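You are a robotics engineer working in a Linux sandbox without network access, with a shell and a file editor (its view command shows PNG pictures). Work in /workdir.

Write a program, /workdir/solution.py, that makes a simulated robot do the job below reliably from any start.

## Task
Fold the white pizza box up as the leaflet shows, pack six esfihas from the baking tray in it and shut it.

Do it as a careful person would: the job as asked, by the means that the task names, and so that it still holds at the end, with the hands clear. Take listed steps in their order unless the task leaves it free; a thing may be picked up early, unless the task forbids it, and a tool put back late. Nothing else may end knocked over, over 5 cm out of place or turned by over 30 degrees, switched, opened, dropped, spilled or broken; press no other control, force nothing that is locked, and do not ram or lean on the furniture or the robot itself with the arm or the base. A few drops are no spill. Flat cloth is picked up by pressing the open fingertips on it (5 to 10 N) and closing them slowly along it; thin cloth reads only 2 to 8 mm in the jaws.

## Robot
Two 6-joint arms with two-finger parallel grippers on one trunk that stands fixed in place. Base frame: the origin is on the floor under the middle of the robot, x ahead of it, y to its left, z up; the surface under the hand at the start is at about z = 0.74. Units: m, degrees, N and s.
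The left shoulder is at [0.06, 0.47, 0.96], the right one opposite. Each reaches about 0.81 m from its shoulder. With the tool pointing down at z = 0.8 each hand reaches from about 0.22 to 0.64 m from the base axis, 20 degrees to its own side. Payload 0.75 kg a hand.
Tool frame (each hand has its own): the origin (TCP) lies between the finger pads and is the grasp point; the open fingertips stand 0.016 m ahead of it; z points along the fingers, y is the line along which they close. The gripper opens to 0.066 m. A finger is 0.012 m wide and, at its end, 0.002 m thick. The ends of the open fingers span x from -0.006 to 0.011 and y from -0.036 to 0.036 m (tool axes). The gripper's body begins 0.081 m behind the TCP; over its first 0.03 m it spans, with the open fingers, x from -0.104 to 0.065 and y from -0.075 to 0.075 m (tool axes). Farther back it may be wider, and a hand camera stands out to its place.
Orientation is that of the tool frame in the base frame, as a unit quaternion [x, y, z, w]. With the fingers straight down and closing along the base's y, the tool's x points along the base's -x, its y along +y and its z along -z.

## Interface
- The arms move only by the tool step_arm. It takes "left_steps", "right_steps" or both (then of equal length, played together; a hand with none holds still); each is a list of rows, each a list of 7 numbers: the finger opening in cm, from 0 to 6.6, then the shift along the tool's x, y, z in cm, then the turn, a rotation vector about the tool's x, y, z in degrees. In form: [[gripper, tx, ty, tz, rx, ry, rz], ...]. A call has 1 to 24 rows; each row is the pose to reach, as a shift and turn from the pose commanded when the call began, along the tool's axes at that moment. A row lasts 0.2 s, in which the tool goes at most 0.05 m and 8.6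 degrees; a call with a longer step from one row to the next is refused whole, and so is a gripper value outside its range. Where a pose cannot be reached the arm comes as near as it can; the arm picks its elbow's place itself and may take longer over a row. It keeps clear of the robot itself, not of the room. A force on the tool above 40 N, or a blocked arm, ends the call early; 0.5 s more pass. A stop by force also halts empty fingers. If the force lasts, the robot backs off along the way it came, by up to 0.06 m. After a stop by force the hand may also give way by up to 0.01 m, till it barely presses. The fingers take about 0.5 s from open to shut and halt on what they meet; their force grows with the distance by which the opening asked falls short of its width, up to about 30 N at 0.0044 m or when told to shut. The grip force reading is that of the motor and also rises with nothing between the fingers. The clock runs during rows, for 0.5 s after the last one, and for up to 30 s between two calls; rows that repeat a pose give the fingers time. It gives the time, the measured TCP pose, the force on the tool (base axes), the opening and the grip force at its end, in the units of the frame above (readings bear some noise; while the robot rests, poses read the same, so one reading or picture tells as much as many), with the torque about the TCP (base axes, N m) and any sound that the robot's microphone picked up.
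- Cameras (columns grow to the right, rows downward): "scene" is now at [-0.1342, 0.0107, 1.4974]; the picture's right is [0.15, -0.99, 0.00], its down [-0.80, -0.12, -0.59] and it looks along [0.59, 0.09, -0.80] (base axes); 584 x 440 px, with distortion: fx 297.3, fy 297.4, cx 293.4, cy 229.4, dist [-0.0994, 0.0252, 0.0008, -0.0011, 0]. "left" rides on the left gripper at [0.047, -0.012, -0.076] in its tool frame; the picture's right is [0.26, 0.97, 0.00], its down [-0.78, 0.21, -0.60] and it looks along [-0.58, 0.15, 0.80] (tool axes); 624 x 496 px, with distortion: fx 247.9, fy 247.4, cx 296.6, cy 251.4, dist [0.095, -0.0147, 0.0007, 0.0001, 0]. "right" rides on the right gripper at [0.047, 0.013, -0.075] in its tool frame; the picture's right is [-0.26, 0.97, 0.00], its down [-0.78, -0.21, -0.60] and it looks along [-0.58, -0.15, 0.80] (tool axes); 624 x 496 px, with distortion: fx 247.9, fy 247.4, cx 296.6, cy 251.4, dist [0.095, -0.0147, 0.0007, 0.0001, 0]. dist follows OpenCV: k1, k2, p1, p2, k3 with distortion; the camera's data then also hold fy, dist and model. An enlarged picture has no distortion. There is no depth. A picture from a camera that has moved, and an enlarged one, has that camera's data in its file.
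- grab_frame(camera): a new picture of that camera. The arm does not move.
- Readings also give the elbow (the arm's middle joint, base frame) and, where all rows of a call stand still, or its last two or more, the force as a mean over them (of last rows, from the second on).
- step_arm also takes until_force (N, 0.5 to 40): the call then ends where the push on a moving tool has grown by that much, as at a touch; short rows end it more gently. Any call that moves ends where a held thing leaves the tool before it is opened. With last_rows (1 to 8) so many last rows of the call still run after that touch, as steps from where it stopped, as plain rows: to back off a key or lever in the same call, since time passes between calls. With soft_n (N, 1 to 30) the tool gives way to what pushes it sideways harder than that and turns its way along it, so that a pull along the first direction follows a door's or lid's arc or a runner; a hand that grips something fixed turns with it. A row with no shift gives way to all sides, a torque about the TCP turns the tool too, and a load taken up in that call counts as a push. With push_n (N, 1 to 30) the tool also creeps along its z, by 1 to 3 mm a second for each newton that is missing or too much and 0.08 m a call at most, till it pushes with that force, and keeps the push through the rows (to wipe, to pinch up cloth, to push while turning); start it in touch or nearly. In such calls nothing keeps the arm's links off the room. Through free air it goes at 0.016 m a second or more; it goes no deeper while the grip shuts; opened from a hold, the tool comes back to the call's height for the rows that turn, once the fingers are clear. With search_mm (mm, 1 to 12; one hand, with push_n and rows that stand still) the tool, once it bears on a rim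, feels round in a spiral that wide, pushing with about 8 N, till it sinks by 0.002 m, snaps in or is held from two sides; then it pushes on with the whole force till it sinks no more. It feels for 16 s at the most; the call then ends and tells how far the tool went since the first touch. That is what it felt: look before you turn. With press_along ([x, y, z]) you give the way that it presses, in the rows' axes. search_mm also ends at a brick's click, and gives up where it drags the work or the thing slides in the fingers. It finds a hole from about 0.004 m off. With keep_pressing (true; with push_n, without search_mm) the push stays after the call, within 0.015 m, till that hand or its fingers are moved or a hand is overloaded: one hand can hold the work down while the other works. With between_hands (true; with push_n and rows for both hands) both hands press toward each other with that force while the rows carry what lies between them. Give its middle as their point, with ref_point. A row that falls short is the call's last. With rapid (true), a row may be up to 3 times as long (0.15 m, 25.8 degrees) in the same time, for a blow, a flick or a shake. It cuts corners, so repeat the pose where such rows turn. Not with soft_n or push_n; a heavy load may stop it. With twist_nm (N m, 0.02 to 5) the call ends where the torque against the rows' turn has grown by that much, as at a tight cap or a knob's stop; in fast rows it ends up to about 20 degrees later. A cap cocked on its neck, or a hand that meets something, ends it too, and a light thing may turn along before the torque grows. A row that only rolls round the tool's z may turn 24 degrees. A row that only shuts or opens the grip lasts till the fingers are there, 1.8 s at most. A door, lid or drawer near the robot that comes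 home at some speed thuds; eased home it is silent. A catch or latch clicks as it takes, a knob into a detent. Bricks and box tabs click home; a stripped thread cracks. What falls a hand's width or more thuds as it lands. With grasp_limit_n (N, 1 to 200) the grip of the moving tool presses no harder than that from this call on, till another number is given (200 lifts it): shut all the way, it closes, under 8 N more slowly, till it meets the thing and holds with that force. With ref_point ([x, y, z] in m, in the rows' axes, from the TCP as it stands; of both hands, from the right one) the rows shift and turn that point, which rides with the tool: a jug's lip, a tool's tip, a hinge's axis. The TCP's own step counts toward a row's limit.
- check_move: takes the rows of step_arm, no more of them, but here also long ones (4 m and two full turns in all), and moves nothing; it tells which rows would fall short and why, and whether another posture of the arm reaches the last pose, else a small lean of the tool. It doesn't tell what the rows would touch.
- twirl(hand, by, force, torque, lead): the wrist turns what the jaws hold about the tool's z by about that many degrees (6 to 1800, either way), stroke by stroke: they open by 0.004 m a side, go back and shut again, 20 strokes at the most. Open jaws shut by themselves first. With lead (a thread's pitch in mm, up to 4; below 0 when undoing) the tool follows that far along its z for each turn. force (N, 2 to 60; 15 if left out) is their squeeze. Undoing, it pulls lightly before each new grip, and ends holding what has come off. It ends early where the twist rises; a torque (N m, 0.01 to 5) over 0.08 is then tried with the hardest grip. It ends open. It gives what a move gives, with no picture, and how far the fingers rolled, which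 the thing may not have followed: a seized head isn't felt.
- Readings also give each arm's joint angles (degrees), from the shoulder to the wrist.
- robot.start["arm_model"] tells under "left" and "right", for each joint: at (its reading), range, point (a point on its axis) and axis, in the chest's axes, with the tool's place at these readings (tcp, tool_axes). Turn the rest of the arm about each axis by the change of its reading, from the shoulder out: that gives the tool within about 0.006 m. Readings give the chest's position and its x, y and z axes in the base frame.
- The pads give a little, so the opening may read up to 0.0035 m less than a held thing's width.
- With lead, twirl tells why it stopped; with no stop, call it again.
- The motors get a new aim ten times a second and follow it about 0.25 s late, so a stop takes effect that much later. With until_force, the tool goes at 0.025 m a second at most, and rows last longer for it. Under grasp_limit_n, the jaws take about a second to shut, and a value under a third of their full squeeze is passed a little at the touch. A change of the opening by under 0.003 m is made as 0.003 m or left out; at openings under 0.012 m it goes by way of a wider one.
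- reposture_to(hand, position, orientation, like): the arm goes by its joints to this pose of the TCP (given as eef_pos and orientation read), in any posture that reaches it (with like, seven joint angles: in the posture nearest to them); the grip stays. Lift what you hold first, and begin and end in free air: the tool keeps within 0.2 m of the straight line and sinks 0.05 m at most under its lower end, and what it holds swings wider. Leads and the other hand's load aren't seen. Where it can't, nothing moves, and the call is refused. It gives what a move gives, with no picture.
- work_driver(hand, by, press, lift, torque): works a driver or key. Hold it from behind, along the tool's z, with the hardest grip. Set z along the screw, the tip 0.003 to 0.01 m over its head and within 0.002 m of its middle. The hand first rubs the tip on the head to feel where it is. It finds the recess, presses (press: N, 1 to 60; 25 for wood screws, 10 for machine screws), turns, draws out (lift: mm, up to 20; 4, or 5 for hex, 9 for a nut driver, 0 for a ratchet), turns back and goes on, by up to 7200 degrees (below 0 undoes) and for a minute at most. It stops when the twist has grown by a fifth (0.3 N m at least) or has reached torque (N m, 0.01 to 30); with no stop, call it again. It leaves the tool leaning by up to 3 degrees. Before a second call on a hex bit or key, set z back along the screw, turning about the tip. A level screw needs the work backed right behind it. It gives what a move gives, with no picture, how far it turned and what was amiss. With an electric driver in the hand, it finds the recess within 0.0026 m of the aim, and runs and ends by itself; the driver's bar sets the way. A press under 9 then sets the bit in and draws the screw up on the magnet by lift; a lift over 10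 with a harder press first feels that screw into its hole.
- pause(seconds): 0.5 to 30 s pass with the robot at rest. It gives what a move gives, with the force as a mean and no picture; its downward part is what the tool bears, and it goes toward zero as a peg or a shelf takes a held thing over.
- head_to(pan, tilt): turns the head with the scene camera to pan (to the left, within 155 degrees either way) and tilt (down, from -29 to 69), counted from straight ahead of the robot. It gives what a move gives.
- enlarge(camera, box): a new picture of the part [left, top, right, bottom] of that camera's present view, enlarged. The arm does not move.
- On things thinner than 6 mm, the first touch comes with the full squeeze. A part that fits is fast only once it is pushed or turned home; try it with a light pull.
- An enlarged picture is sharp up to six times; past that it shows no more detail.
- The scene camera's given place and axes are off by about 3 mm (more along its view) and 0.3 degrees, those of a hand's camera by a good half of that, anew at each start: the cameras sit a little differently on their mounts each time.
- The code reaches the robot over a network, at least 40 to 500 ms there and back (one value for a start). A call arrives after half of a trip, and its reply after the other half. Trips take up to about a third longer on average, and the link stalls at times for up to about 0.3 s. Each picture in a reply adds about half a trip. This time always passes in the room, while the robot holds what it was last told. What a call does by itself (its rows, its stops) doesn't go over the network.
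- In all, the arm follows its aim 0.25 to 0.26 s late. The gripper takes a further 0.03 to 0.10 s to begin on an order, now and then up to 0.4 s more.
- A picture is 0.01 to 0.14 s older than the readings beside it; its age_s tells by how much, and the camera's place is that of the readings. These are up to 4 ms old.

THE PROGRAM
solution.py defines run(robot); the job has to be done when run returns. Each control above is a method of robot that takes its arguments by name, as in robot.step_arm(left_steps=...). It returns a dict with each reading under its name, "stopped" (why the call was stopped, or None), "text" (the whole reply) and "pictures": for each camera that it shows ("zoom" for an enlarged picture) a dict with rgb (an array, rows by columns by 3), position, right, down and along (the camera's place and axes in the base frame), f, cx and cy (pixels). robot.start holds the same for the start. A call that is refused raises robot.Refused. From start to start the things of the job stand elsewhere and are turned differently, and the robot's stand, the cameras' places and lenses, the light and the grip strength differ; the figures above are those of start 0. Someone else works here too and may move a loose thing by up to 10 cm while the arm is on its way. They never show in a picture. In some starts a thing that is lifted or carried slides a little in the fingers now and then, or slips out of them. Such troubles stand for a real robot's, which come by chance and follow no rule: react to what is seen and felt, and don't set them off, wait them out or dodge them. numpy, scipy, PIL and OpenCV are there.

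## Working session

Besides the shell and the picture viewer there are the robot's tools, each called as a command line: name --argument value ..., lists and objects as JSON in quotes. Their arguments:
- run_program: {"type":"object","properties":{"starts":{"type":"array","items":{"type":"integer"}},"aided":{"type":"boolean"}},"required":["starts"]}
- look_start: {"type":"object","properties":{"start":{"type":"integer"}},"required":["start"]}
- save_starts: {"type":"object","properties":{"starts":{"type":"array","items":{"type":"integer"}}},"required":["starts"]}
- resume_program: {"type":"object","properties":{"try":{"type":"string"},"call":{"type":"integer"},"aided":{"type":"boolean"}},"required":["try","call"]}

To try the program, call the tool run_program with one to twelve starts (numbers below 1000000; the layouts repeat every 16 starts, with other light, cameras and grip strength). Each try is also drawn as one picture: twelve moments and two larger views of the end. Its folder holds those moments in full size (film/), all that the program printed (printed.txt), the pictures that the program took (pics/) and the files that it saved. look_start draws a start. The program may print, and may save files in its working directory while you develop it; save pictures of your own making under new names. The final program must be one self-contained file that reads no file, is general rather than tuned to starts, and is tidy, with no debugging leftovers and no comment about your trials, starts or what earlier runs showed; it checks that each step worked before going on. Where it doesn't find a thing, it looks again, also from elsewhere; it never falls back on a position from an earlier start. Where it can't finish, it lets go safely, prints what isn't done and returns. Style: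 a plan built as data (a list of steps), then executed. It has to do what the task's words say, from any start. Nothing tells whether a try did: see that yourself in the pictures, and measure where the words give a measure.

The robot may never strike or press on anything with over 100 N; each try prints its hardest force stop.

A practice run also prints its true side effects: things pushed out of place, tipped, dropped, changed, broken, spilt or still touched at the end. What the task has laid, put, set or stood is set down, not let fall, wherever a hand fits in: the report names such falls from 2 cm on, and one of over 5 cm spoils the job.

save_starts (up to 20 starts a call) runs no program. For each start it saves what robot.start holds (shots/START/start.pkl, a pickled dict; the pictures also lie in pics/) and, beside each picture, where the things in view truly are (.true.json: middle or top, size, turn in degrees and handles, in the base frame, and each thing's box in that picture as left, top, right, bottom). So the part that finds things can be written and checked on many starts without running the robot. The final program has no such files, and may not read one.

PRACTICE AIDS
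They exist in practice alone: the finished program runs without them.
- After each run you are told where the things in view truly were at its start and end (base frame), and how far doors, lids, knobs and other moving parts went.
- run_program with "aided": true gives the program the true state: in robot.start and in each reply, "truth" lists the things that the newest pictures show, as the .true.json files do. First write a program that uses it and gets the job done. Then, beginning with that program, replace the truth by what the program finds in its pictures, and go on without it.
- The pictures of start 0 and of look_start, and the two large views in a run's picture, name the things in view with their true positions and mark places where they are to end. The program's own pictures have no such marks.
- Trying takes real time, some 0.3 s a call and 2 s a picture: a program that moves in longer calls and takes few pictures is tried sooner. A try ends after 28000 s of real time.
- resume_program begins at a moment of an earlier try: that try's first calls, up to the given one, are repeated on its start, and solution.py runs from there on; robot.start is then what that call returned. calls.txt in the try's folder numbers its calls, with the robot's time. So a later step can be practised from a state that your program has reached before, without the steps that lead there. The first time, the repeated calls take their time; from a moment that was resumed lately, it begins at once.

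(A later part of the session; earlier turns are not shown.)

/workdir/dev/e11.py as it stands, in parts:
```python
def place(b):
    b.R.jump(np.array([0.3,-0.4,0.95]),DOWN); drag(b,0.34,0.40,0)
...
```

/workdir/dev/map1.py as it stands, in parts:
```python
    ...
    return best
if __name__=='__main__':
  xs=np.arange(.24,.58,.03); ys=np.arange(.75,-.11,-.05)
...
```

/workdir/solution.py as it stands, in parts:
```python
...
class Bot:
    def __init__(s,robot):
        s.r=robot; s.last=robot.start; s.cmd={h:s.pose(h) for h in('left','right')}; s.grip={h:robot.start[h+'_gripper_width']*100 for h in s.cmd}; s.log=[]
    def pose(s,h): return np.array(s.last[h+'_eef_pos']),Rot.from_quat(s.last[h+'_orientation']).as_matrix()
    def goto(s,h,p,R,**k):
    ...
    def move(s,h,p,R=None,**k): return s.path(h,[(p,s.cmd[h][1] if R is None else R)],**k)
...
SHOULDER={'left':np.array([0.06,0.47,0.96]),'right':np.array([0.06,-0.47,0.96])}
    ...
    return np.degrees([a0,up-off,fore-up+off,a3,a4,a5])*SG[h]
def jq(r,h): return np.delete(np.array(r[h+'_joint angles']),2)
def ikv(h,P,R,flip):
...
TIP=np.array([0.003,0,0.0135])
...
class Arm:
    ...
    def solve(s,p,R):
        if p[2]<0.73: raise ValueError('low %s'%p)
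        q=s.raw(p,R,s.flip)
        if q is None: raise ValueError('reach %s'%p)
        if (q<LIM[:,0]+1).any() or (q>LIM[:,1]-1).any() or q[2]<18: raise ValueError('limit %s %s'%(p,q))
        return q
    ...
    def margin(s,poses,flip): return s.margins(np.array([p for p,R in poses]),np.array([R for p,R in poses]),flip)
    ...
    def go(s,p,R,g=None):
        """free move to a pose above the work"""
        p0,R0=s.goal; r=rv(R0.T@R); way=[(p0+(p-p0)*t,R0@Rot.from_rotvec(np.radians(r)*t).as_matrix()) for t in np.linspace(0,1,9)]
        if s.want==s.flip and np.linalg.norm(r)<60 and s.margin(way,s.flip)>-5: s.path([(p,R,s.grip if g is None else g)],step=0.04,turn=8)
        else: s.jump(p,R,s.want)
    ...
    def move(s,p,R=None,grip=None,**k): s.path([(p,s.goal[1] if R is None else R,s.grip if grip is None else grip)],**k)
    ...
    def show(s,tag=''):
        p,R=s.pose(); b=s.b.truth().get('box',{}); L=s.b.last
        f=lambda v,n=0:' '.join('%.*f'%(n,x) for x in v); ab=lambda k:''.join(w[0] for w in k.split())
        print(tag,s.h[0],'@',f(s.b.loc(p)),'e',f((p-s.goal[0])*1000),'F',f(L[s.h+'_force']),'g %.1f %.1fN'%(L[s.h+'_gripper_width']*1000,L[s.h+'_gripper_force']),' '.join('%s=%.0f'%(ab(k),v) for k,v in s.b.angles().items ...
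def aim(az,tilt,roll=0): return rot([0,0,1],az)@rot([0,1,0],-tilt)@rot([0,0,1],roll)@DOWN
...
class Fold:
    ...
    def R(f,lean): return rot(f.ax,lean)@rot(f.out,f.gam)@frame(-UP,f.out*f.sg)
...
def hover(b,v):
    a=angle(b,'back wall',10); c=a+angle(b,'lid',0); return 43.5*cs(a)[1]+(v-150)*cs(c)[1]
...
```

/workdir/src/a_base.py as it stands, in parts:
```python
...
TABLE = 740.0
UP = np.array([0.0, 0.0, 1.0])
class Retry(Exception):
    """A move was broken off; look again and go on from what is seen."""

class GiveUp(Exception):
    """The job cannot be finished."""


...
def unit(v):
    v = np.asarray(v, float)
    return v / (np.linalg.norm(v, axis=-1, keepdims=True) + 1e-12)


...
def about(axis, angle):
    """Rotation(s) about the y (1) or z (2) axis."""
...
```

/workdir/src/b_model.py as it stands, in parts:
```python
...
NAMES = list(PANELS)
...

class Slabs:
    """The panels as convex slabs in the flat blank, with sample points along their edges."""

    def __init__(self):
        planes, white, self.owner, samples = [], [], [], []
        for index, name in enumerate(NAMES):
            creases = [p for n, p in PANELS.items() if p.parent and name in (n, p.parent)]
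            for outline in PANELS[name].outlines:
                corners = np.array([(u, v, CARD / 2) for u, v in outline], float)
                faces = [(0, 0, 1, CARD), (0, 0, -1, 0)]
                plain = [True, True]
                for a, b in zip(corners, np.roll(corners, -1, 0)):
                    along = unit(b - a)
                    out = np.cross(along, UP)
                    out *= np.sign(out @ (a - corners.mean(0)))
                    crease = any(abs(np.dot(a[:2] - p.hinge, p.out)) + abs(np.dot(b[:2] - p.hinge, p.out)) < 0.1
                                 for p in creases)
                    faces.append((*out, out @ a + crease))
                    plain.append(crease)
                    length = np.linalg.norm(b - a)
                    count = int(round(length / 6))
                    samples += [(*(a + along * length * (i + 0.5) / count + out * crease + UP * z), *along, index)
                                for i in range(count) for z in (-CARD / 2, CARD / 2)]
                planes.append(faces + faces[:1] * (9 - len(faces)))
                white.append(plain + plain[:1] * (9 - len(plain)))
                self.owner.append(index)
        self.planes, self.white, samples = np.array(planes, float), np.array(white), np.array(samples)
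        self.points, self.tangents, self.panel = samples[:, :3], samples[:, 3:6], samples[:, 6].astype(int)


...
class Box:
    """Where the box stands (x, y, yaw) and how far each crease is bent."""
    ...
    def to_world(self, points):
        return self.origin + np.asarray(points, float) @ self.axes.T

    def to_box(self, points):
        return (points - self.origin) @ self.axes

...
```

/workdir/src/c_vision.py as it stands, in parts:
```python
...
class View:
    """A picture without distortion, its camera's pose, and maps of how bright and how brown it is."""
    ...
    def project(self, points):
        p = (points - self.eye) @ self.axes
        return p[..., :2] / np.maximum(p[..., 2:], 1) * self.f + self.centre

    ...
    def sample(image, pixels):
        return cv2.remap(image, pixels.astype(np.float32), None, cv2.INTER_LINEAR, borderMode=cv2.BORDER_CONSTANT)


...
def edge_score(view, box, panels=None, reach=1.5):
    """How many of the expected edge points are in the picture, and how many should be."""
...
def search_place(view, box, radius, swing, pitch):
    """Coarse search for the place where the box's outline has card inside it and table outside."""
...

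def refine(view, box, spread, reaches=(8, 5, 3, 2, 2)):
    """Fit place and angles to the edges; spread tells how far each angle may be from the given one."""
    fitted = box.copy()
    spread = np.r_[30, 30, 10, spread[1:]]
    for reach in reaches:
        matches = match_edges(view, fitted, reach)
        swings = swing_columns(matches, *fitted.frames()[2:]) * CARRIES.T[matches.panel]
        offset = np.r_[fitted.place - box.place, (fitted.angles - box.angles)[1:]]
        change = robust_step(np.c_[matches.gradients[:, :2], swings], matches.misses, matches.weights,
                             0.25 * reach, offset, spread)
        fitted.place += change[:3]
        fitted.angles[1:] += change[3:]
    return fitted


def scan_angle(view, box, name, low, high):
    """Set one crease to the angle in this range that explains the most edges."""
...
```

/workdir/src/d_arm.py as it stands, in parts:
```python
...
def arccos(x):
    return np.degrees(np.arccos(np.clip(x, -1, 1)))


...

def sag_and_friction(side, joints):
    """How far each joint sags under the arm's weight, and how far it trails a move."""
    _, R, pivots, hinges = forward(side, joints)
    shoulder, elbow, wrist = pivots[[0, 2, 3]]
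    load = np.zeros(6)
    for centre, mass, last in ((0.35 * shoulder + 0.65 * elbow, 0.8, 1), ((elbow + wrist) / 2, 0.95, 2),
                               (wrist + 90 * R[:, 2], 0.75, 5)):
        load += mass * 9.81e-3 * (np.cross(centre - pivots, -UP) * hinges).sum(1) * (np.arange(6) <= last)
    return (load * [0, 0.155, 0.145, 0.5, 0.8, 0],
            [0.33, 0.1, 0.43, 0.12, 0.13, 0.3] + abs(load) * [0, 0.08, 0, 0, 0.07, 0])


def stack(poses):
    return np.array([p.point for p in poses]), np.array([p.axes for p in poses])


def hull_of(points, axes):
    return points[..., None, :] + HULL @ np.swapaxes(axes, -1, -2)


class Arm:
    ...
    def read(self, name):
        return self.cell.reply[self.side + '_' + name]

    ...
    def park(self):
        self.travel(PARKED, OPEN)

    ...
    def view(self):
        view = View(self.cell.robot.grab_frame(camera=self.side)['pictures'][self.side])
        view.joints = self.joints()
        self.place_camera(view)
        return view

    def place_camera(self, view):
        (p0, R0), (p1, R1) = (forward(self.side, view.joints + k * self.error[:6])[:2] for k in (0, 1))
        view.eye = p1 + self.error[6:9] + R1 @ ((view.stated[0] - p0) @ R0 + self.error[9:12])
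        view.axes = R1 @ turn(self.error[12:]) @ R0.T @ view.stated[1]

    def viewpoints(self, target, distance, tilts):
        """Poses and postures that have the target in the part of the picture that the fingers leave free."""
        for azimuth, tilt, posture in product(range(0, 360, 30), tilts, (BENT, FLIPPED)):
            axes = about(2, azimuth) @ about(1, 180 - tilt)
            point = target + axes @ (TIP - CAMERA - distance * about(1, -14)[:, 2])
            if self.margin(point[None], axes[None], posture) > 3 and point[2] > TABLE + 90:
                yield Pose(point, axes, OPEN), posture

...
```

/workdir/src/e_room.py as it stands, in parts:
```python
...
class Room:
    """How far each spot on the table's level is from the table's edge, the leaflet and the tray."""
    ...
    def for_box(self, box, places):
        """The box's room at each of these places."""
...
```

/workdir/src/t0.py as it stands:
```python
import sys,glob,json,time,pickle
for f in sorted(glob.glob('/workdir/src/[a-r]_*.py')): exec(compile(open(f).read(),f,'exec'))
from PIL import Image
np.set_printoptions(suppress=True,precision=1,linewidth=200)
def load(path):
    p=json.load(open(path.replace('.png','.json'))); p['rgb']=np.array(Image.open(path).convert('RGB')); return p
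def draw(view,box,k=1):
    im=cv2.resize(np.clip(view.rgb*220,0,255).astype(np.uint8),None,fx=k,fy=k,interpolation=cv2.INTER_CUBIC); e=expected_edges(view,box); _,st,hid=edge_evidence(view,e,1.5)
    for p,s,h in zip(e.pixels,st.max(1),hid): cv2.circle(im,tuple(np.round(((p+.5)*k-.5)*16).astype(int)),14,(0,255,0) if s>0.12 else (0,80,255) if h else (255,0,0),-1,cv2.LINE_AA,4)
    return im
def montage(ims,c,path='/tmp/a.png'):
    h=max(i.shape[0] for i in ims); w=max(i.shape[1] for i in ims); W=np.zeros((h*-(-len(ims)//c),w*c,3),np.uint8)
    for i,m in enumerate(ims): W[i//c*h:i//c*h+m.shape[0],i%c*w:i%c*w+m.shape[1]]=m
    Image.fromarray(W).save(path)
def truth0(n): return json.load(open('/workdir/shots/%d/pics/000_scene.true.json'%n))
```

View /tmp/a.png

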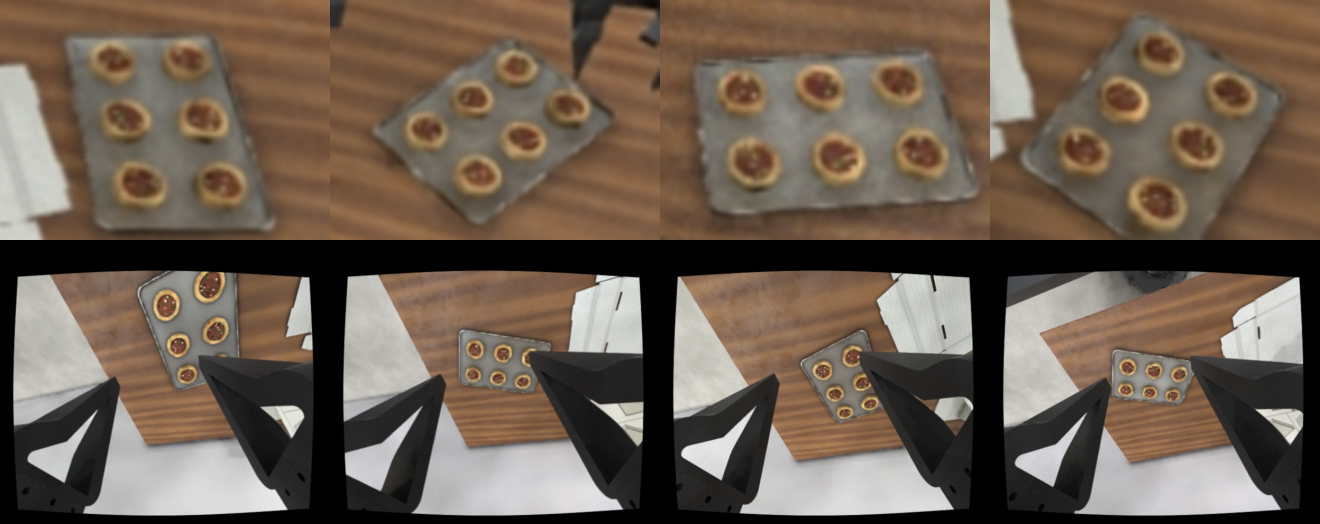

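```bash
cd /workdir/src; cat >> c_vision.py <<'E'

def find_esfihas(view, middle, radius):
    """The middles of the dark fillings in light crusts that lie round this point."""
    span = np.arange(-radius, radius + 1, 1.5)
    grid = np.stack(np.meshgrid(middle[0] + span, middle[1] + span, [TABLE + 14]), -1)[:, :, 0]
    pixels = view.project(grid)
    green, food = view.sample(view.rgb, pixels)[..., 1], (view.sample(view.brown, pixels) > 0.15).astype(np.float32)
    distance = 1.5 * np.hypot(*np.mgrid[-24:25, -24:25])

    def ring(image, inner, outer):
        kernel = ((distance >= inner) & (distance < outer)).astype(np.float32)
        return cv2.filter2D(np.ascontiguousarray(image), -1, kernel / kernel.sum(), borderType=cv2.BORDER_CONSTANT)

    crust, filling = ring(green, 18, 24), ring(green, 0, 13)
    likeness = (crust - filling) / (crust + filling + 0.05) * ring(food, 0, 23) ** 3 * (filling > 0.08)
    score = likeness + 0.6 * (ring(food, 20, 26) - ring(food, 26, 32)) * (likeness > 0.04)
    peaks = (score == ndimage.maximum_filter(score, 25)) & (likeness > 0.07) & (score > 0.16)
    return list(grid[peaks][np.argsort(-score[peaks])])


E
python - <<'P'
exec(open('/workdir/src/t0.py').read())
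for n in range(16):
    p=load('/workdir/shots/%d/pics/000_scene.png'%n); v=View(p); T=truth0(n); T=T if isinstance(T,list) else T['things']
    E=np.array([t['centre'] for t in T if t['name']=='esfiha'])*1000; t=time.time(); F=find_esfihas(v,(450,-150),330); 
    print(n,len(E),len(F),[tuple(np.round((f-E[np.linalg.norm(E-f,axis=1).argmin()])[:2]).astype(int).tolist()) for f in F],round(time.time()-t,2))
P
```

```text
0 6 11 [(4, 2), (7, 4), (6, 2), (7, 2), (7, 2), (7, 2), (-11, 312), (-32, 72), (-32, 68), (-54, 74), (80, 248)] 0.05
1 6 9 [(8, -2), (8, -4), (7, -5), (7, -4), (8, -3), (7, -5), (56, 50), (-81, 68), (-46, 62)] 0.05
2 6 7 [(6, 3), (7, 4), (6, 3), (6, 4), (8, 4), (9, 2), (-87, 60)] 0.05
3 6 6 [(4, -3), (7, -4), (6, -4), (8, -5), (6, -6), (6, -3)] 0.05
4 6 10 [(3, 2), (4, 0), (2, 2), (2, 0), (2, 3), (3, 3), (88, 228), (363, 205), (-72, 96), (320, 202)] 0.05
5 6 8 [(10, -2), (10, 0), (12, -2), (12, -3), (10, -2), (10, -4), (-184, 265), (32, -74)] 0.05
6 6 9 [(10, 7), (12, 6), (10, 9), (8, 8), (10, 8), (12, 8), (84, 140), (-160, 134), (95, 280)] 0.05
7 6 6 [(6, -1), (5, 2), (8, 1), (6, 0), (5, 2), (6, 2)] 0.05
8 6 6 [(2, 2), (2, 0), (2, 0), (0, -1), (4, 1), (2, -1)] 0.05
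9 6 10 [(9, -4), (10, -4), (8, -3), (11, -2), (9, -5), (11, -4), (-200, 111), (-67, 258), (-14, 198), (-60, 58)] 0.05
10 6 8 [(9, -9), (8, -6), (8, -6), (8, -6), (8, -8), (8, -5), (-110, 138), (77, -9)] 0.05
11 6 9 [(2, 1), (2, 0), (2, 1), (3, -2), (2, 0), (2, 1), (-59, 145), (-62, 31), (-14, 116)] 0.05
12 6 10 [(2, -4), (4, -4), (2, -3), (3, -4), (3, -4), (2, -6), (150, 261), (84, 126), (-18, 81), (-150, 94)] 0.05
13 6 6 [(6, -2), (6, -2), (6, -4), (6, -4), (6, -2), (7, 0)] 0.05
14 6 8 [(7, -2), (10, -3), (8, -2), (10, -2), (6, -4), (7, -2), (128, 199), (74, 9)] 0.05
15 6 8 [(8, 0), (8, -2), (8, -1), (7, -2), (7, 0), (8, 0), (-116, 277), (-6, 106)] 0.05
```

```bash
cd /workdir/src; python - <<'P'
s=open('c_vision.py').read()
a=s.index("    green, food = view.sample"); b=s.index("    return list(grid[peaks]")
s=s[:a]+'''    rgb, food = view.sample(view.rgb, pixels), view.sample(view.brown, pixels) > 0.15
    offsets = 1.5 * np.mgrid[-24:25, -24:25]
    distance, quarters = np.hypot(*offsets), [(a * offsets[0] >= 0) & (b * offsets[1] >= 0)
                                              for a, b in product((1, -1), repeat=2)]

    def ring(image, inner, outer, part=True):
        kernel = (distance >= inner) & (distance < outer) & part
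        return cv2.filter2D(image.astype(np.float32), -1, kernel / kernel.sum(), borderType=cv2.BORDER_CONSTANT)

    yellow = rgb[..., 1] - rgb[..., 2]
    crust, filling = np.min([ring(yellow, 16, 24, part) for part in quarters], 0), ring(yellow, 0, 12)
    likeness = (crust - filling) / (ring(rgb[..., 0], 0, 24) + 0.1) * ring(food, 0, 23) ** 3
    score = likeness + 0.5 * (ring(food, 20, 26) - ring(food, 26, 32)) * (likeness > 0.02)
    peaks = (score == ndimage.maximum_filter(score, 25)) & (likeness > 0.03) & (score > 0.1)
    global DBG; DBG=np.c_[likeness[peaks],score[peaks]][np.argsort(-score[peaks])]
'''+s[b:]
open('c_vision.py','w').write(s)
P
python - <<'P'
exec(open('/workdir/src/t0.py').read())
for n in range(16):
  for c in ('scene','right'):
    p=load('/workdir/shots/%d/pics/000_%s.png'%(n,c)); v=View(p); F=find_esfihas(v,(450,-150),330); 
    print(n,c[0],' '.join('%d/%d'%tuple(d*100) for d in DBG),end=' | ' if c=='scene' else '\n')
P
```

```text
0 s 7/38 6/37 4/35 5/35 8/34 5/33 | 0 r 14/53 16/52
1 s 10/38 4/35 6/34 4/34 6/33 8/29 | 1 r 18/60 13/60 13/58 12/55 11/55 13/53
2 s 11/41 9/36 9/35 6/35 5/29 9/29 | 2 r 15/60 18/58 16/54 13/51
3 s 10/40 6/39 6/38 4/37 5/35 4/34 | 3 r 14/59 16/58 15/50 11/49 5/40
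4 s 12/43 9/40 9/40 5/38 9/38 9/37 | 4 r 16/59 15/59 18/55 13/55 14/53 12/47
5 s 7/36 7/34 6/32 5/28 3/28 3/24 | 5 r 14/52 17/50 12/43 12/42 7/39
6 s 10/37 9/37 7/35 8/35 10/34 4/34 | 6 r 14/54 11/49 14/49 15/48 16/43
7 s 14/39 6/38 7/38 7/37 3/32 | 7 r 19/63 13/59 15/58 14/58 13/55 13/52
8 s 9/39 10/36 7/36 7/35 8/35 4/33 | 8 r 3/11
9 s 7/29 4/29 3/28 4/24 6/21 | 9 r 13/48 16/42 14/41 12/40 8/31
10 s 6/38 4/35 9/35 8/34 5/33 5/33 | 10 r 15/50 11/48 11/48 12/43 11/42 11/41
11 s 12/45 7/41 11/41 8/41 7/39 8/39 | 11 r 17/63 13/59 13/58 12/56 13/56 10/52 3/10
12 s 11/39 11/37 11/37 8/35 8/35 5/31 | 12 r 14/58 12/53 15/51 14/48 6/38 8/36
13 s 10/36 4/32 6/31 7/29 6/29 | 13 r 17/56 14/54 16/54 13/49 3/10
14 s 13/40 8/37 7/37 5/37 7/36 7/36 | 14 r 16/60 14/59 15/57 13/53
15 s 10/42 8/41 7/40 10/40 7/39 7/38 | 15 r 19/63 13/56 14/55 12/50 13/48 10/43
```

```bash
cd /workdir/src; python - <<'P'
s=open('c_vision.py').read()
s=s.replace("    global DBG; DBG=np.c_[likeness[peaks],score[peaks]][np.argsort(-score[peaks])]\n","").replace("(likeness > 0.02)\n","(likeness > 0.015)\n").replace("(likeness > 0.03) & (score > 0.1)","(score > 0.2) & (likeness > 0.02)")
s=s.replace("def find_esfihas(",'''def agreement(view, box):
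    found, due = edge_score(view, box, reach=2)
    return found / (due + 10)


def locate(view, box, ranges):
    """Match the box to a picture; ranges holds the angles between which each worked crease may now lie."""
    fixed, best = np.full(len(NAMES), 0.01), (0, None)
    for radius, swing, pitch in ((25, 6, 5), (130, 30, 10)):
        trial = refine(view, search_place(view, box, radius, swing, pitch), fixed, (8, 5, 3))
        for _ in range(2 if ranges else 0):
            for name, (low, high) in ranges.items():
                scan_angle(view, trial, name, low, high)
            trial = refine(view, trial, fixed, (5, 3))
        trial = refine(view, trial, GIVE, (5, 3, 2, 2))
        best = max(best, (agreement(view, trial), trial), key=lambda pair: pair[0])
        if best[0] > 0.6:
            break
    return best[1] if best[0] > 0.45 else None


def find_esfihas(''')
open('c_vision.py','w').write(s)
s=open('b_model.py').read()
s=s.replace("\n\nclass Slabs:","# How far each crease may have moved between two looks without being worked.\nGIVE = np.array([1.0 if name in ('back wall', 'lid') else 3.0 for name in NAMES])\n\n\nclass Slabs:")
open('b_model.py','w').write(s)
P
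cat > f_cell.py <<'E'
# ---------------------------------------------------------------- looking and making room

PLACES = np.array(list(product(range(270, 521, 10), range(-60, 501, 20), range(-40, 41, 10))), float)


class Cell:
    """The robot's arms, and what is known of the room and the box."""

    def __init__(self, robot):
        self.robot, self.reply, self.clicks = robot, robot.start, 0
        self.room, self.box, self.tray = Room(), None, None
        self.left, self.right = Arm(self, 'left'), Arm(self, 'right')

    def call(self, control, **arguments):
        self.reply = getattr(self.robot, control)(**arguments)
        self.clicks += len(re.findall(r'\bclick\b', self.reply['text']))
        return self.reply

    def overview(self):
        """A picture of the whole table, with both arms out of the way."""
        for arm in (self.left, self.right):
            if abs(arm.joints() - PARKED).max() > 5:
                arm.park()
        self.call('head_to', pan=15, tilt=50)
        return View(self.robot.grab_frame(camera='scene')['pictures']['scene'])

    def survey(self):
        """Find the box, the esfihas and the free part of the table from above."""
        view = self.overview()
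        box = Box((400, 220, 0), self.box and self.box.angles)
        box = refine(view, search_place(view, box, 260, 45, 12), np.full(len(NAMES), 0.01), (5, 3, 2, 2))
        esfihas = [e for e in find_esfihas(view, (450, -150), 330) if abs(box.to_box(e)[:2]).max() > 110]
        if agreement(view, box) < 0.35:
            raise Retry('the box is not seen')
        if self.tray is None or len(esfihas) > 3:
            self.room.survey(view, box, esfihas)
            self.tray = np.median(esfihas, 0)
        self.box = box

    def measure(self, arm, count):
        """Measure an arm's errors from pictures of the box, taken in postures as unlike as can be."""
        choices = [choice for spot in product((-90, 90), (-120, 120, 320), [0])
                   for choice in arm.viewpoints(self.box.to_world(spot), 230, (-25, 0, 20, 40))]
        if len(choices) < count:
            raise Retry('the hand cannot get a view of the box')
        joints = np.array([arm.solve(pose.point, pose.axes, posture) for pose, posture in choices])
        joints *= [3, 3, 2, 0.6, 1, 0.6]
        nearest, views = -np.linalg.norm(joints - np.median(joints, 0), axis=1), []
        arm.error[:] = 0
        for index in range(count):
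            pick = nearest.argmax()
            distance = np.linalg.norm(joints - joints[pick], axis=1)
            nearest = np.minimum(nearest, distance) if index else distance
            arm.go(*choices[pick])
            views.append(arm.view())
            arm.fit(self.box, views, (40, 30, 20, 12, 8, 5, 3))
        arm.fit(self.box, views, (3, 2, 2))
        if min(agreement(view, self.box) for view in views) < 0.45:
            raise Retry('the pictures of the box do not agree')

    def look(self, spot=(0, 0), facing=(0, 0), ranges=None):
        """Match the box anew from above a spot on it, looking along or against the facing direction."""
        arm = self.left
        for attempt in range(3):
            target = self.box.to_world([*spot, 10])
            choices = [choice for inset in (0, 60, 120) for choice in arm.viewpoints(
                target + inset * unit(SHOULDER['left'] - target) * [1, 1, 0], 230 + 40 * attempt, (0, 15))]
            if choices:
                def cost(choice):
                    pose, posture = choice
                    sight = target - pose.point - pose.axes @ (CAMERA - TIP)
                    travel = abs(arm.solve(pose.point, pose.axes, posture) - arm.joints()).max()
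                    return (travel / 100 + 2 * max(0, sight @ self.box.axes[:, :2] @ facing / 20)
                            + arccos(unit(sight) @ pose.axes @ about(1, -14)[:, 2]) / 2)

                arm.go(*sorted(choices, key=cost)[min(attempt, len(choices) - 1)])
                box = locate(arm.view(), self.box, ranges or {})
                if box:
                    self.box = box
                    return
            if attempt:
                self.survey()
        raise Retry('the box is not seen')

    def approach(self, hover, posture):
        """Bring the left hand over its work, and make sure from there that the box is still in place."""
        self.left.go(hover(), posture)
        view = self.left.view()
        box = refine(view, self.box, GIVE / 2, (10, 6, 3, 2), leeway=(2, 2, 0.5))
        if agreement(view, box) > 0.5:
            self.box = box
            return
        before = self.box.place
        self.look()
        if abs(self.box.place - before).max() > 3:
            raise Retry('the box has moved')
        self.left.go(hover(), posture)

    def margins(self, arm, poses, posture, places):
        """The room that the arm would have for these poses with the box at each of these places."""
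        points, axes = stack(poses)
        spin = about(2, places[:, 2] - self.box.place[2])
        points = (points - self.box.origin) @ np.swapaxes(spin, 1, 2) + TABLE * UP
        return arm.margin(points + np.c_[places[:, :2], 0 * places[:, 0]][:, None], spin[:, None] @ axes, posture)

    def free_places(self):
        """The places with room for the box, and no less on the way there than it has now."""
        now = min(0, self.room.for_box(self.box, self.box.place[None])[0])
        places = PLACES[self.room.for_box(self.box, PLACES) > 3]
        for share in (0.33, 0.66):
            places = places[self.room.for_box(self.box, places + share * (self.box.place - places)) > now - 5]
        return places

    def choose(self, options, poses):
        """The option and posture that leave the left arm most room for its poses.

        Raises Misplaced when there is too little room here and clearly more elsewhere.
        """
        paths = [(option, posture, poses(option)) for option in options for posture in (BENT, FLIPPED)]
        here = [self.margins(self.left, path, posture, self.box.place[None])[0] for _, posture, path in paths]
        best = np.argmax(np.minimum(here, 12) - 0.2 * np.arange(len(paths)))
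        if here[best] < 2:
            places = self.free_places()
            there = np.max([self.margins(self.left, path, posture, places) for _, posture, path in paths], 0)
            effort = abs(places - self.box.place) @ [0.015, 0.015, 0.03] + 0.03 * abs(places[:, 2])
            pick = np.argmax(np.minimum(there, 12) - effort)
            if there[pick] > here[best] + 5 or here[best] < -6:
                raise Misplaced(places[pick], here[best])
        return paths[best][:2]


E
python - <<'P'
s=open('c_vision.py').read()
s=s.replace("def refine(view, box, spread, reaches=(8, 5, 3, 2, 2)):","def refine(view, box, spread, reaches, leeway=(30, 30, 10)):").replace("spread = np.r_[30, 30, 10, spread[1:]]","spread = np.r_[leeway, spread[1:]]")
open('c_vision.py','w').write(s)
s=open('a_base.py').read()
s=s.replace("class GiveUp(",'class Misplaced(Exception):\n    """The box has to stand at another place for the next move."""\n\n\nclass GiveUp(')
open('a_base.py','w').write(s)
P
cat > mk.sh <<'E'
#!/bin/bash
# mk.sh [extra files]: builds solution.py from the parts, plus extras (debug)
cd /workdir/src; cat [a-r]_*.py "$@" > ../solution.py; python -c "compile(open('../solution.py').read(),'s','exec')"
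E
chmod +x mk.sh
cat > x_cal.py <<'E'

import pickle,time
np.set_printoptions(suppress=True,precision=2,linewidth=200)
def run(robot):
    t=time.time(); cell=Cell(robot); rec=[]
    old=Arm.view
    def view(self):
        p=self.cell.robot.grab_frame(camera=self.side)['pictures'][self.side]; v=View(p); v.joints=self.joints(); self.place_camera(v); rec.append((self.side,p,v.joints)); return v
    Arm.view=view
    cell.survey(); print('box',cell.box.place,cell.tray,time.time()-t)
    for arm,n in((cell.left,14),(cell.right,6)):
        try: cell.measure(arm,n)
        except Retry as e: print('RETRY',e)
        print(arm.error,time.time()-t); arm.park()
    pickle.dump((rec,cell.box.place,cell.left.error,cell.right.error,cell.room.__dict__),open('cal.pkl','wb'))
E
cat > mock.py <<'E'
"""Dry run: arms follow exactly; pictures are the start pictures."""
import sys,pickle,numpy as np,os
from scipy.spatial.transform import Rotation as Rot
G={}; exec(compile(open('/workdir/solution.py').read(),'/workdir/solution.py','exec'),G)
class Robot:
    class Refused(Exception): pass
    def __init__(s,n):
        s.start=pickle.load(open('/workdir/shots/%d/start.pkl'%n,'rb')); s.s=dict(s.start); s.n=0; s.cmd={}; s.q={}; s.pics=0
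    def set(s,h,p,R,like,g=None):
        c=[G['inverse'](h,p*1000,R,k) for k in (1,-1)]; q=min(c,key=lambda q:np.abs(q-like).sum()); s.cmd[h]=(p,R); s.q[h]=q
        q=q+G['sag_and_friction'](h,q)[0]; p,R=G['forward'](h,q)[:2]
        s.s=dict(s.s); s.s[h+'_eef_pos']=(p/1000).tolist(); s.s[h+'_orientation']=Rot.from_matrix(R).as_quat().tolist(); s.s[h+'_joint angles']=np.insert(q,2,0).tolist(); s.s['clock']+=1; s.s[h+'_gripper_force']=5
        if g is not None: s.s[h+'_gripper_width']=g
    def reposture_to(s,hand,position,orientation,like): s.n+=1; s.set(hand,np.array(position),Rot.from_quat(orientation).as_matrix(),np.delete(like,2)); return s.s
    def step_arm(s,**k):
        s.n+=1
        for h in('left','right'):
            if h+'_steps' in k:
                rows=np.array(k[h+'_steps']); assert len(rows)<=24; p,R=s.cmd.get(h) or (np.array(s.s[h+'_eef_pos']),Rot.from_quat(s.s[h+'_orientation']).as_matrix()); q=np.delete(s.s[h+'_joint angles'],2); last=np.zeros(7)
                for r in rows:
                    assert np.linalg.norm(r[1:4]-last[1:4])<5 and np.degrees((Rot.from_rotvec(r[4:],degrees=True).inv()*Rot.from_rotvec(last[4:],degrees=True)).magnitude())<8.6,'long row'
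                    last=r
                    s.set(h,p+R@r[1:4]/100,R@Rot.from_rotvec(np.radians(r[4:])).as_matrix(),q,r[0]/100); q=s.q[h]
        return s.s
    def grab_frame(s,camera): s.pics+=1; return s.start
    def pause(s,seconds): return s.s
    def head_to(s,pan,tilt): return s.s
if __name__=='__main__':
    r=Robot(int(sys.argv[1])); os.chdir('/tmp'); G['run'](r); print('calls',r.n)
E
./mk.sh x_cal.py && python mock.py 6 2>&1 | tail
```

```text
box [417.87 148.39   1.29] [ 472.5 -246.   754. ] 1.063859224319458
[ -4.17   0.06  -0.02  -0.01  -0.     0.   -16.59   1.86  -0.13   0.04  -0.11  -0.05  -0.02  -0.01   0.01] 5.348463296890259
[  2.27   0.37   0.16  -0.33  -0.09  -0.    20.13 -13.12  -4.77   0.35  -0.26  -1.58   0.04  -0.09  -0.25] 5.968696355819702
calls 55
```

run_program --starts '[5,6,13]' --aided true

```text
start 5: the program ran to its end; ended at 141 s after 74 calls; force stops 0; side effects: none; picture: runs/079_start5/film.png
truly, at the start (base frame, m): white pizza box middle [0.481, 0.239, 0.741], turned -4.0 degrees; esfiha middle [0.495, -0.109, 0.753], turned -127.0 degrees; white pizza box inside top [0.481, 0.241, 0.743], turned -4.0 degrees; esfiha middle [0.576, -0.273, 0.753], turned 123.0 degrees; esfiha middle [0.511, -0.224, 0.753], turned 23.0 degrees; esfiha middle [0.446, -0.175, 0.753], turned -77.0 degrees; esfiha middle [0.56, -0.159, 0.753], turned -27.0 degrees; esfiha middle [0.626, -0.208, 0.753], turned 73.0 degrees; white pizza box left front ear middle [0.35, 0.117, 0.741], turned to 0.0 degrees (shut 90.0, open 0.0); baking tray middle [0.536, -0.191, 0.744], turned -127.0 degrees; white pizza box wall top middle [0.471, 0.086, 0.741], turned to 0.0 degrees (shut 90.0, open 0.0); white pizza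 box inner wall middle [0.469, 0.062, 0.741], turned to 0.0 degrees (shut 90.0, open 0.0); white pizza box front wall middle [0.473, 0.111, 0.741], turned to -0.0 degrees (shut 90.0, open 0.0); white pizza box left side middle [0.358, 0.247, 0.741], turned to 0.0 degrees (shut 90.0, open 0.0); white pizza box right front ear middle [0.595, 0.101, 0.741], turned to 0.0 degrees (shut 90.0, open 0.0); white pizza box left back ear middle [0.366, 0.374, 0.741], turned to 0.0 degrees (shut 90.0, open 0.0)
truly, at the end (base frame, m): white pizza box middle [0.481, 0.239, 0.741], turned -4.0 degrees; esfiha middle [0.495, -0.109, 0.753], turned -127.0 degrees; white pizza box inside top [0.481, 0.241, 0.743], turned -4.0 degrees; esfiha middle [0.576, -0.273, 0.753], turned 123.0 degrees; esfiha middle [0.511, -0.224, 0.753], turned 23.0 degrees; esfiha middle [0.446, -0.175, 0.753], turned -77.0 degrees; esfiha middle [0.56, -0.159, 0.753], turned -27.0 degrees; esfiha middle [0.626, -0.208, 0.753], turned 73.0 degrees; white pizza box left lid wing middle [0.383, 0.5, 0.741], turned to 0.0 degrees (shut 90.0, open 0.0); white pizza box lid middle [0.497, 0.49, 0.741], turned to 0.0 degrees (shut 90.0, open 0.0); white pizza box lid flap middle [0.504, 0.608, 0.741], turned to 0.0 degrees (shut 90.0, open 0.0); white pizza box left back ear middle [0.366, 0.374, 0.741], turned to 0.0 degrees (shut 90.0, open 0.0); white pizza box back wall middle [0.489, 0.367, 0.741], turned to -0.0 degrees (shut 90.0, open 0.0)
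truly, parts that move: white pizza box left front ear turns from 90 (shut) to 0 (open) degrees: 0 at the start, 0 to 0 on the way, 0 at the end; white pizza box wall top turns from 90 (shut) to 0 (open) degrees: 0 at the start, 0 to 0 on the way, 0 at the end; white pizza box inner wall turns from 90 (shut) to 0 (open) degrees: 0 at the start, 0 to 0 on the way, 0 at the end; white pizza box front wall turns from 90 (shut) to 0 (open) degrees: -0 at the start, -0 to -0 on the way, -0 at the end; white pizza box left side turns from 90 (shut) to 0 (open) degrees: 0 at the start, 0 to 0 on the way, 0 at the end; white pizza box right front ear turns from 90 (shut) to 0 (open) degrees: 0 at the start, 0 to 0 on the way, 0 at the end; white pizza box left back ear turns from 90 (shut) to 0 (open) degrees: 0 at the start, 0 to 0 on the way, 0 at the end; white pizza box left lid wing turns from 90 (shut) to 0 (open) degrees: 0 at the start, 0 to 0 on the way, 0 at the end
box [482.6  239.77  -3.92] [ 522. -177.  754.] 4.7882654666900635
[-0.65  0.17  0.03  2.31 -0.49  1.45  3.04  0.35  2.22 -1.21 -1.45  3.12  0.03 -0.13  0.02] 64.51387023925781
[-0.38  0.75 -0.07 -0.6   1.06 -1.16  4.11  3.82  3.27  2.94  0.53 -1.14 -0.05  0.08 -0.  ] 86.86257696151733

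start 6: the program ran to its end; ended at 69 s after 32 calls; force stops 0; side effects: none; picture: runs/079_start6/film.png
truly, at the start (base frame, m): white pizza box middle [0.413, 0.142, 0.741], turned 1.0 degrees; esfiha middle [0.474, -0.345, 0.753], turned 1.0 degrees; white pizza box inside top [0.412, 0.144, 0.743], turned 1.0 degrees; esfiha middle [0.397, -0.318, 0.753], turned 51.0 degrees; esfiha middle [0.502, -0.268, 0.753], turned -99.0 degrees; esfiha middle [0.452, -0.163, 0.753], turned -149.0 degrees; esfiha middle [0.424, -0.24, 0.753], turned -49.0 degrees; esfiha middle [0.529, -0.19, 0.753], turned 161.0 degrees; white pizza box front wall middle [0.415, 0.014, 0.741], turned to -0.0 degrees (shut 90.0, open 0.0); white pizza box left front ear middle [0.292, 0.01, 0.741], turned to 0.0 degrees (shut 90.0, open 0.0); white pizza box wall top middle [0.416, -0.011, 0.741], turned to 0.0 degrees (shut 90.0, open 0.0); white pizza box inner wall middle [0.416, -0.035, 0.741], turned to 0.0 degrees (shut 90.0, open 0.0); white pizza box left side middle [0.289, 0.14, 0.741], turned to 0.0 degrees (shut 90.0, open 0.0); white pizza box right front ear middle [0.538, 0.014, 0.741], turned to 0.0 degrees (shut 90.0, open 0.0); white pizza box right side middle [0.536, 0.145, 0.741], turned to 0.0 degrees (shut 90.0, open 0.0); baking tray middle [0.463, -0.254, 0.744], turned 161.0 degrees
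truly, at the end (base frame, m): white pizza box middle [0.413, 0.142, 0.741], turned 1.0 degrees; esfiha middle [0.474, -0.345, 0.753], turned 1.0 degrees; white pizza box inside top [0.412, 0.144, 0.743], turned 1.0 degrees; esfiha middle [0.397, -0.318, 0.753], turned 51.0 degrees; esfiha middle [0.502, -0.268, 0.753], turned -99.0 degrees; esfiha middle [0.452, -0.163, 0.753], turned -149.0 degrees; esfiha middle [0.424, -0.24, 0.753], turned -49.0 degrees; esfiha middle [0.529, -0.19, 0.753], turned 161.0 degrees; white pizza box lid flap middle [0.405, 0.512, 0.741], turned to 0.0 degrees (shut 90.0, open 0.0); white pizza box lid middle [0.408, 0.393, 0.741], turned to 0.0 degrees (shut 90.0, open 0.0); white pizza box left lid wing middle [0.294, 0.394, 0.741], turned to 0.0 degrees (shut 90.0, open 0.0); white pizza box right lid wing middle [0.521, 0.399, 0.741], turned to 0.0 degrees (shut 90.0, open 0.0)
truly, parts that move: white pizza box front wall turns from 90 (shut) to 0 (open) degrees: -0 at the start, -0 to -0 on the way, -0 at the end; white pizza box left front ear turns from 90 (shut) to 0 (open) degrees: 0 at the start, 0 to 0 on the way, 0 at the end; white pizza box wall top turns from 90 (shut) to 0 (open) degrees: 0 at the start, 0 to 0 on the way, 0 at the end; white pizza box inner wall turns from 90 (shut) to 0 (open) degrees: 0 at the start, 0 to 0 on the way, 0 at the end; white pizza box left side turns from 90 (shut) to 0 (open) degrees: 0 at the start, 0 to 0 on the way, 0 at the end; white pizza box right front ear turns from 90 (shut) to 0 (open) degrees: 0 at the start, 0 to 0 on the way, 0 at the end; white pizza box right side turns from 90 (shut) to 0 (open) degrees: 0 at the start, 0 to 0 on the way, 0 at the end; white pizza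 box lid flap turns from 90 (shut) to 0 (open) degrees: 0 at the start, 0 to 0 on the way, 0 at the end
box [414.38 151.75   1.23] [ 469.5 -243.   754. ] 5.270952224731445
RETRY out of reach
[ 0.08  0.24 -0.14 -2.25  0.98  3.81  3.06  6.93 -3.65 -2.77 -1.47  1.97  0.11  0.24  0.  ] 15.94061017036438
[ 0.73  0.7  -0.46 -1.43  1.53 -1.87 11.63 10.04  5.01 -3.04  1.27  4.89  0.01  0.07 -0.05] 40.88023090362549

start 13: the program ran to its end; ended at 53 s after 33 calls; force stops 0; side effects: none; picture: runs/079_start13/film.png
truly, at the start (base frame, m): white pizza box middle [0.417, 0.166, 0.741], turned 18.0 degrees; esfiha middle [0.422, -0.139, 0.753], turned -148.0 degrees; white pizza box inside top [0.417, 0.168, 0.743], turned 18.0 degrees; esfiha middle [0.311, -0.173, 0.753], turned -98.0 degrees; esfiha middle [0.456, -0.25, 0.753], turned 62.0 degrees; esfiha middle [0.384, -0.211, 0.753], turned 162.0 degrees; esfiha middle [0.494, -0.177, 0.753], turned 112.0 degrees; esfiha middle [0.35, -0.1, 0.753], turned -48.0 degrees; white pizza box left side middle [0.3, 0.129, 0.741], turned to 0.0 degrees (shut 90.0, open 0.0); white pizza box left front ear middle [0.34, 0.005, 0.741], turned to 0.0 degrees (shut 90.0, open 0.0); white pizza box left back ear middle [0.261, 0.25, 0.741], turned to 0.0 degrees (shut 90.0, open 0.0); white pizza box front wall middle [0.456, 0.044, 0.741], turned to -0.0 degrees (shut 90.0, open 0.0); white pizza box wall top middle [0.464, 0.02, 0.741], turned to 0.0 degrees (shut 90.0, open 0.0); white pizza box back wall middle [0.378, 0.288, 0.741], turned to -0.0 degrees (shut 90.0, open 0.0); baking tray middle [0.403, -0.175, 0.744], turned 62.0 degrees; white pizza box inner wall middle [0.471, -0.003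, 0.741], turned to 0.0 degrees (shut 90.0, open 0.0)
truly, at the end (base frame, m): white pizza box middle [0.417, 0.166, 0.741], turned 18.0 degrees; esfiha middle [0.422, -0.139, 0.753], turned -148.0 degrees; white pizza box inside top [0.417, 0.168, 0.743], turned 18.0 degrees; esfiha middle [0.311, -0.173, 0.753], turned -98.0 degrees; esfiha middle [0.456, -0.25, 0.753], turned 62.0 degrees; esfiha middle [0.384, -0.211, 0.753], turned 162.0 degrees; esfiha middle [0.494, -0.177, 0.753], turned 112.0 degrees; esfiha middle [0.35, -0.1, 0.753], turned -48.0 degrees; white pizza box lid flap middle [0.305, 0.518, 0.741], turned to 0.0 degrees (shut 90.0, open 0.0); white pizza box right lid wing middle [0.448, 0.443, 0.741], turned to 0.0 degrees (shut 90.0, open 0.0); white pizza box lid middle [0.341, 0.405, 0.741], turned to 0.0 degrees (shut 90.0, open 0.0); white pizza box left lid wing middle [0.231, 0.374, 0.741], turned to 0.0 degrees (shut 90.0, open 0.0)
truly, parts that move: white pizza box left side turns from 90 (shut) to 0 (open) degrees: 0 at the start, 0 to 0 on the way, 0 at the end; white pizza box left front ear turns from 90 (shut) to 0 (open) degrees: 0 at the start, 0 to 0 on the way, 0 at the end; white pizza box left back ear turns from 90 (shut) to 0 (open) degrees: 0 at the start, 0 to 0 on the way, 0 at the end; white pizza box front wall turns from 90 (shut) to 0 (open) degrees: -0 at the start, -0 to -0 on the way, -0 at the end; white pizza box wall top turns from 90 (shut) to 0 (open) degrees: 0 at the start, 0 to 0 on the way, 0 at the end; white pizza box back wall turns from 90 (shut) to 0 (open) degrees: -0 at the start, -0 to -0 on the way, -0 at the end; white pizza box inner wall turns from 90 (shut) to 0 (open) degrees: 0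 at the start, 0 to 0 on the way, 0 at the end; white pizza box lid flap turns from 90 (shut) to 0 (open) degrees: 0 at the start, 0 to 0 on the way, 0 at the end
box [417.38 164.94  17.5 ] [ 410.25 -177.    754.  ] 4.297024250030518
RETRY it found no way there; nothing moved
[-0.18 -0.03 -0.26  1.43  0.27  0.92  1.49 -1.41  0.28 -0.   -0.13 -0.08  0.    0.01 -0.01] 10.544708490371704
[-0.39 -0.11  0.5   0.85 -0.71 -1.21  0.14  0.91  2.72 -1.75 -0.25  2.06  0.29 -0.09 -0.01] 32.596500396728516
```

```bash
cd /workdir/runs; ls 079_start6; sed -n 5,18p 079_start6/calls.txt | cut -c1-330; echo; sed -n 5,20p 079_start13/calls.txt | cut -c1-330
```

```text
cal.pkl
calls.txt
film
film.png
pics
printed.txt
solution.py
5 9.3 s reposture_to
6 10.2 s step_arm
7 10.5 s grab_frame
8 14.7 s reposture_to
9 15.7 s step_arm
10 15.9 s grab_frame
11 22.5 s reposture_to
12 23.4 s step_arm
13 24.4 s step_arm
14 28.4 s reposture_to
15 31.1 s reposture_to
16 32.0 s step_arm
17 32.3 s grab_frame
18 36.8 s reposture_to

5 8.2 s reposture_to
6 9.1 s step_arm
7 9.2 s grab_frame
8 11.9 s reposture_to
9 13.7 s reposture_to
10 15.1 s reposture_to
11 18.6 s reposture_to
12 21.0 s reposture_to
13 22.0 s step_arm
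14 22.1 s grab_frame
15 23.0 s step_arm
16 27.7 s reposture_to
17 27.8 s grab_frame
18 35.0 s reposture_to
19 35.8 s step_arm
20 35.9 s grab_frame
```

```bash
cd /workdir/src; cat > t2.py <<'E'
exec(open('/workdir/src/t0.py').read())
src=open('/workdir/src/mock.py').read().replace("G={}; exec(compile(open('/workdir/solution.py').read(),'/workdir/solution.py','exec'),G)","G=globals()").split("if __name__")[0]; exec(src)
E
python - <<'P'
exec(open('/workdir/src/t2.py').read())
ims=[]
for n in (5,6,13):
    rec,place,el,er,room=pickle.load(open('/workdir/runs/079_start%d/cal.pkl'%n,'rb'))
    c=Cell(Robot(n)); c.room.__dict__.update(room); c.box=Box(place)
    im=np.zeros(GRID.shape[:2]+(3,),np.uint8); im[room['edge']>0]=(120,80,40); im[room['tray']<0]=(128,128,128); im[room['leaflet']<0]=(255,255,180)
    for p in c.box.rim(): im[int(p[0]/5),int((p[1]+700)/5)]=255
    im[::20,::20]=(0,255,0); ims.append(cv2.resize(im[::-1,::-1],None,fx=1.5,fy=1.5,interpolation=cv2.INTER_NEAREST))
    if n==5: continue
    arm=c.left; arm.fit=lambda *a:0; k=[0]
    def go(pose,post):
        k[0]+=1
        if k[0]<5: print(n,pose.point,arm.solve(pose.point,pose.axes,post),hull_of(pose.point,pose.axes).min(0))
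    arm.go=go
    try: c.measure(arm,14)
    except Retry: pass
    print([r[2].round() for r in rec if r[0]=='left'])
montage(ims,3)
P
```

```text
6 [452.7 302.  861.6] [ 21.8  11.3 115.4   5.   33.5 -11.9] [359.4 251.8 863.1]
6 [298.6 -19.2 861.6] [  69.7   58.2   32.6  164.4 -101.8  -51.8] [ 213.8 -112.6  863.1]
6 [235.4 517.2 834.9] [ -62.9  -13.3  165.5 -121.   -48.5   38.4] [ 92.  481.4 837.2]
6 [244.8 -17.6 834.9] [ 83.   52.6  55.8 -36.3  89.8 119.1] [ 101.4 -121.4  837.2]
[array([ 22.,  11., 116.,   5.,  33., -12.]), array([  71.,   57.,   34.,  165., -103.,  -52.])]
13 [335.3 275.3 866.1] [ 22.6  16.1 109.2  20.7  71.6  43.1] [319.3 231.7 865.2]
13 [195.6 466.1 866.1] [ -37.6  -51.7  168.4 -152.1  -56.6  -81.8] [ 73.7 422.4 865.2]
13 [285.5 -24.  834.9] [ 79.   56.   49.  142.6 -90.2 -65.9] [ 142.1 -127.8  837.2]
13 [189.4 443.1 866.1] [ 36.3 -63.1 170.7 161.8 -53.2  44.9] [ 48.7 368.1 865.2]
[array([ 23.,  15., 110.,  21.,  72.,  43.])]
```

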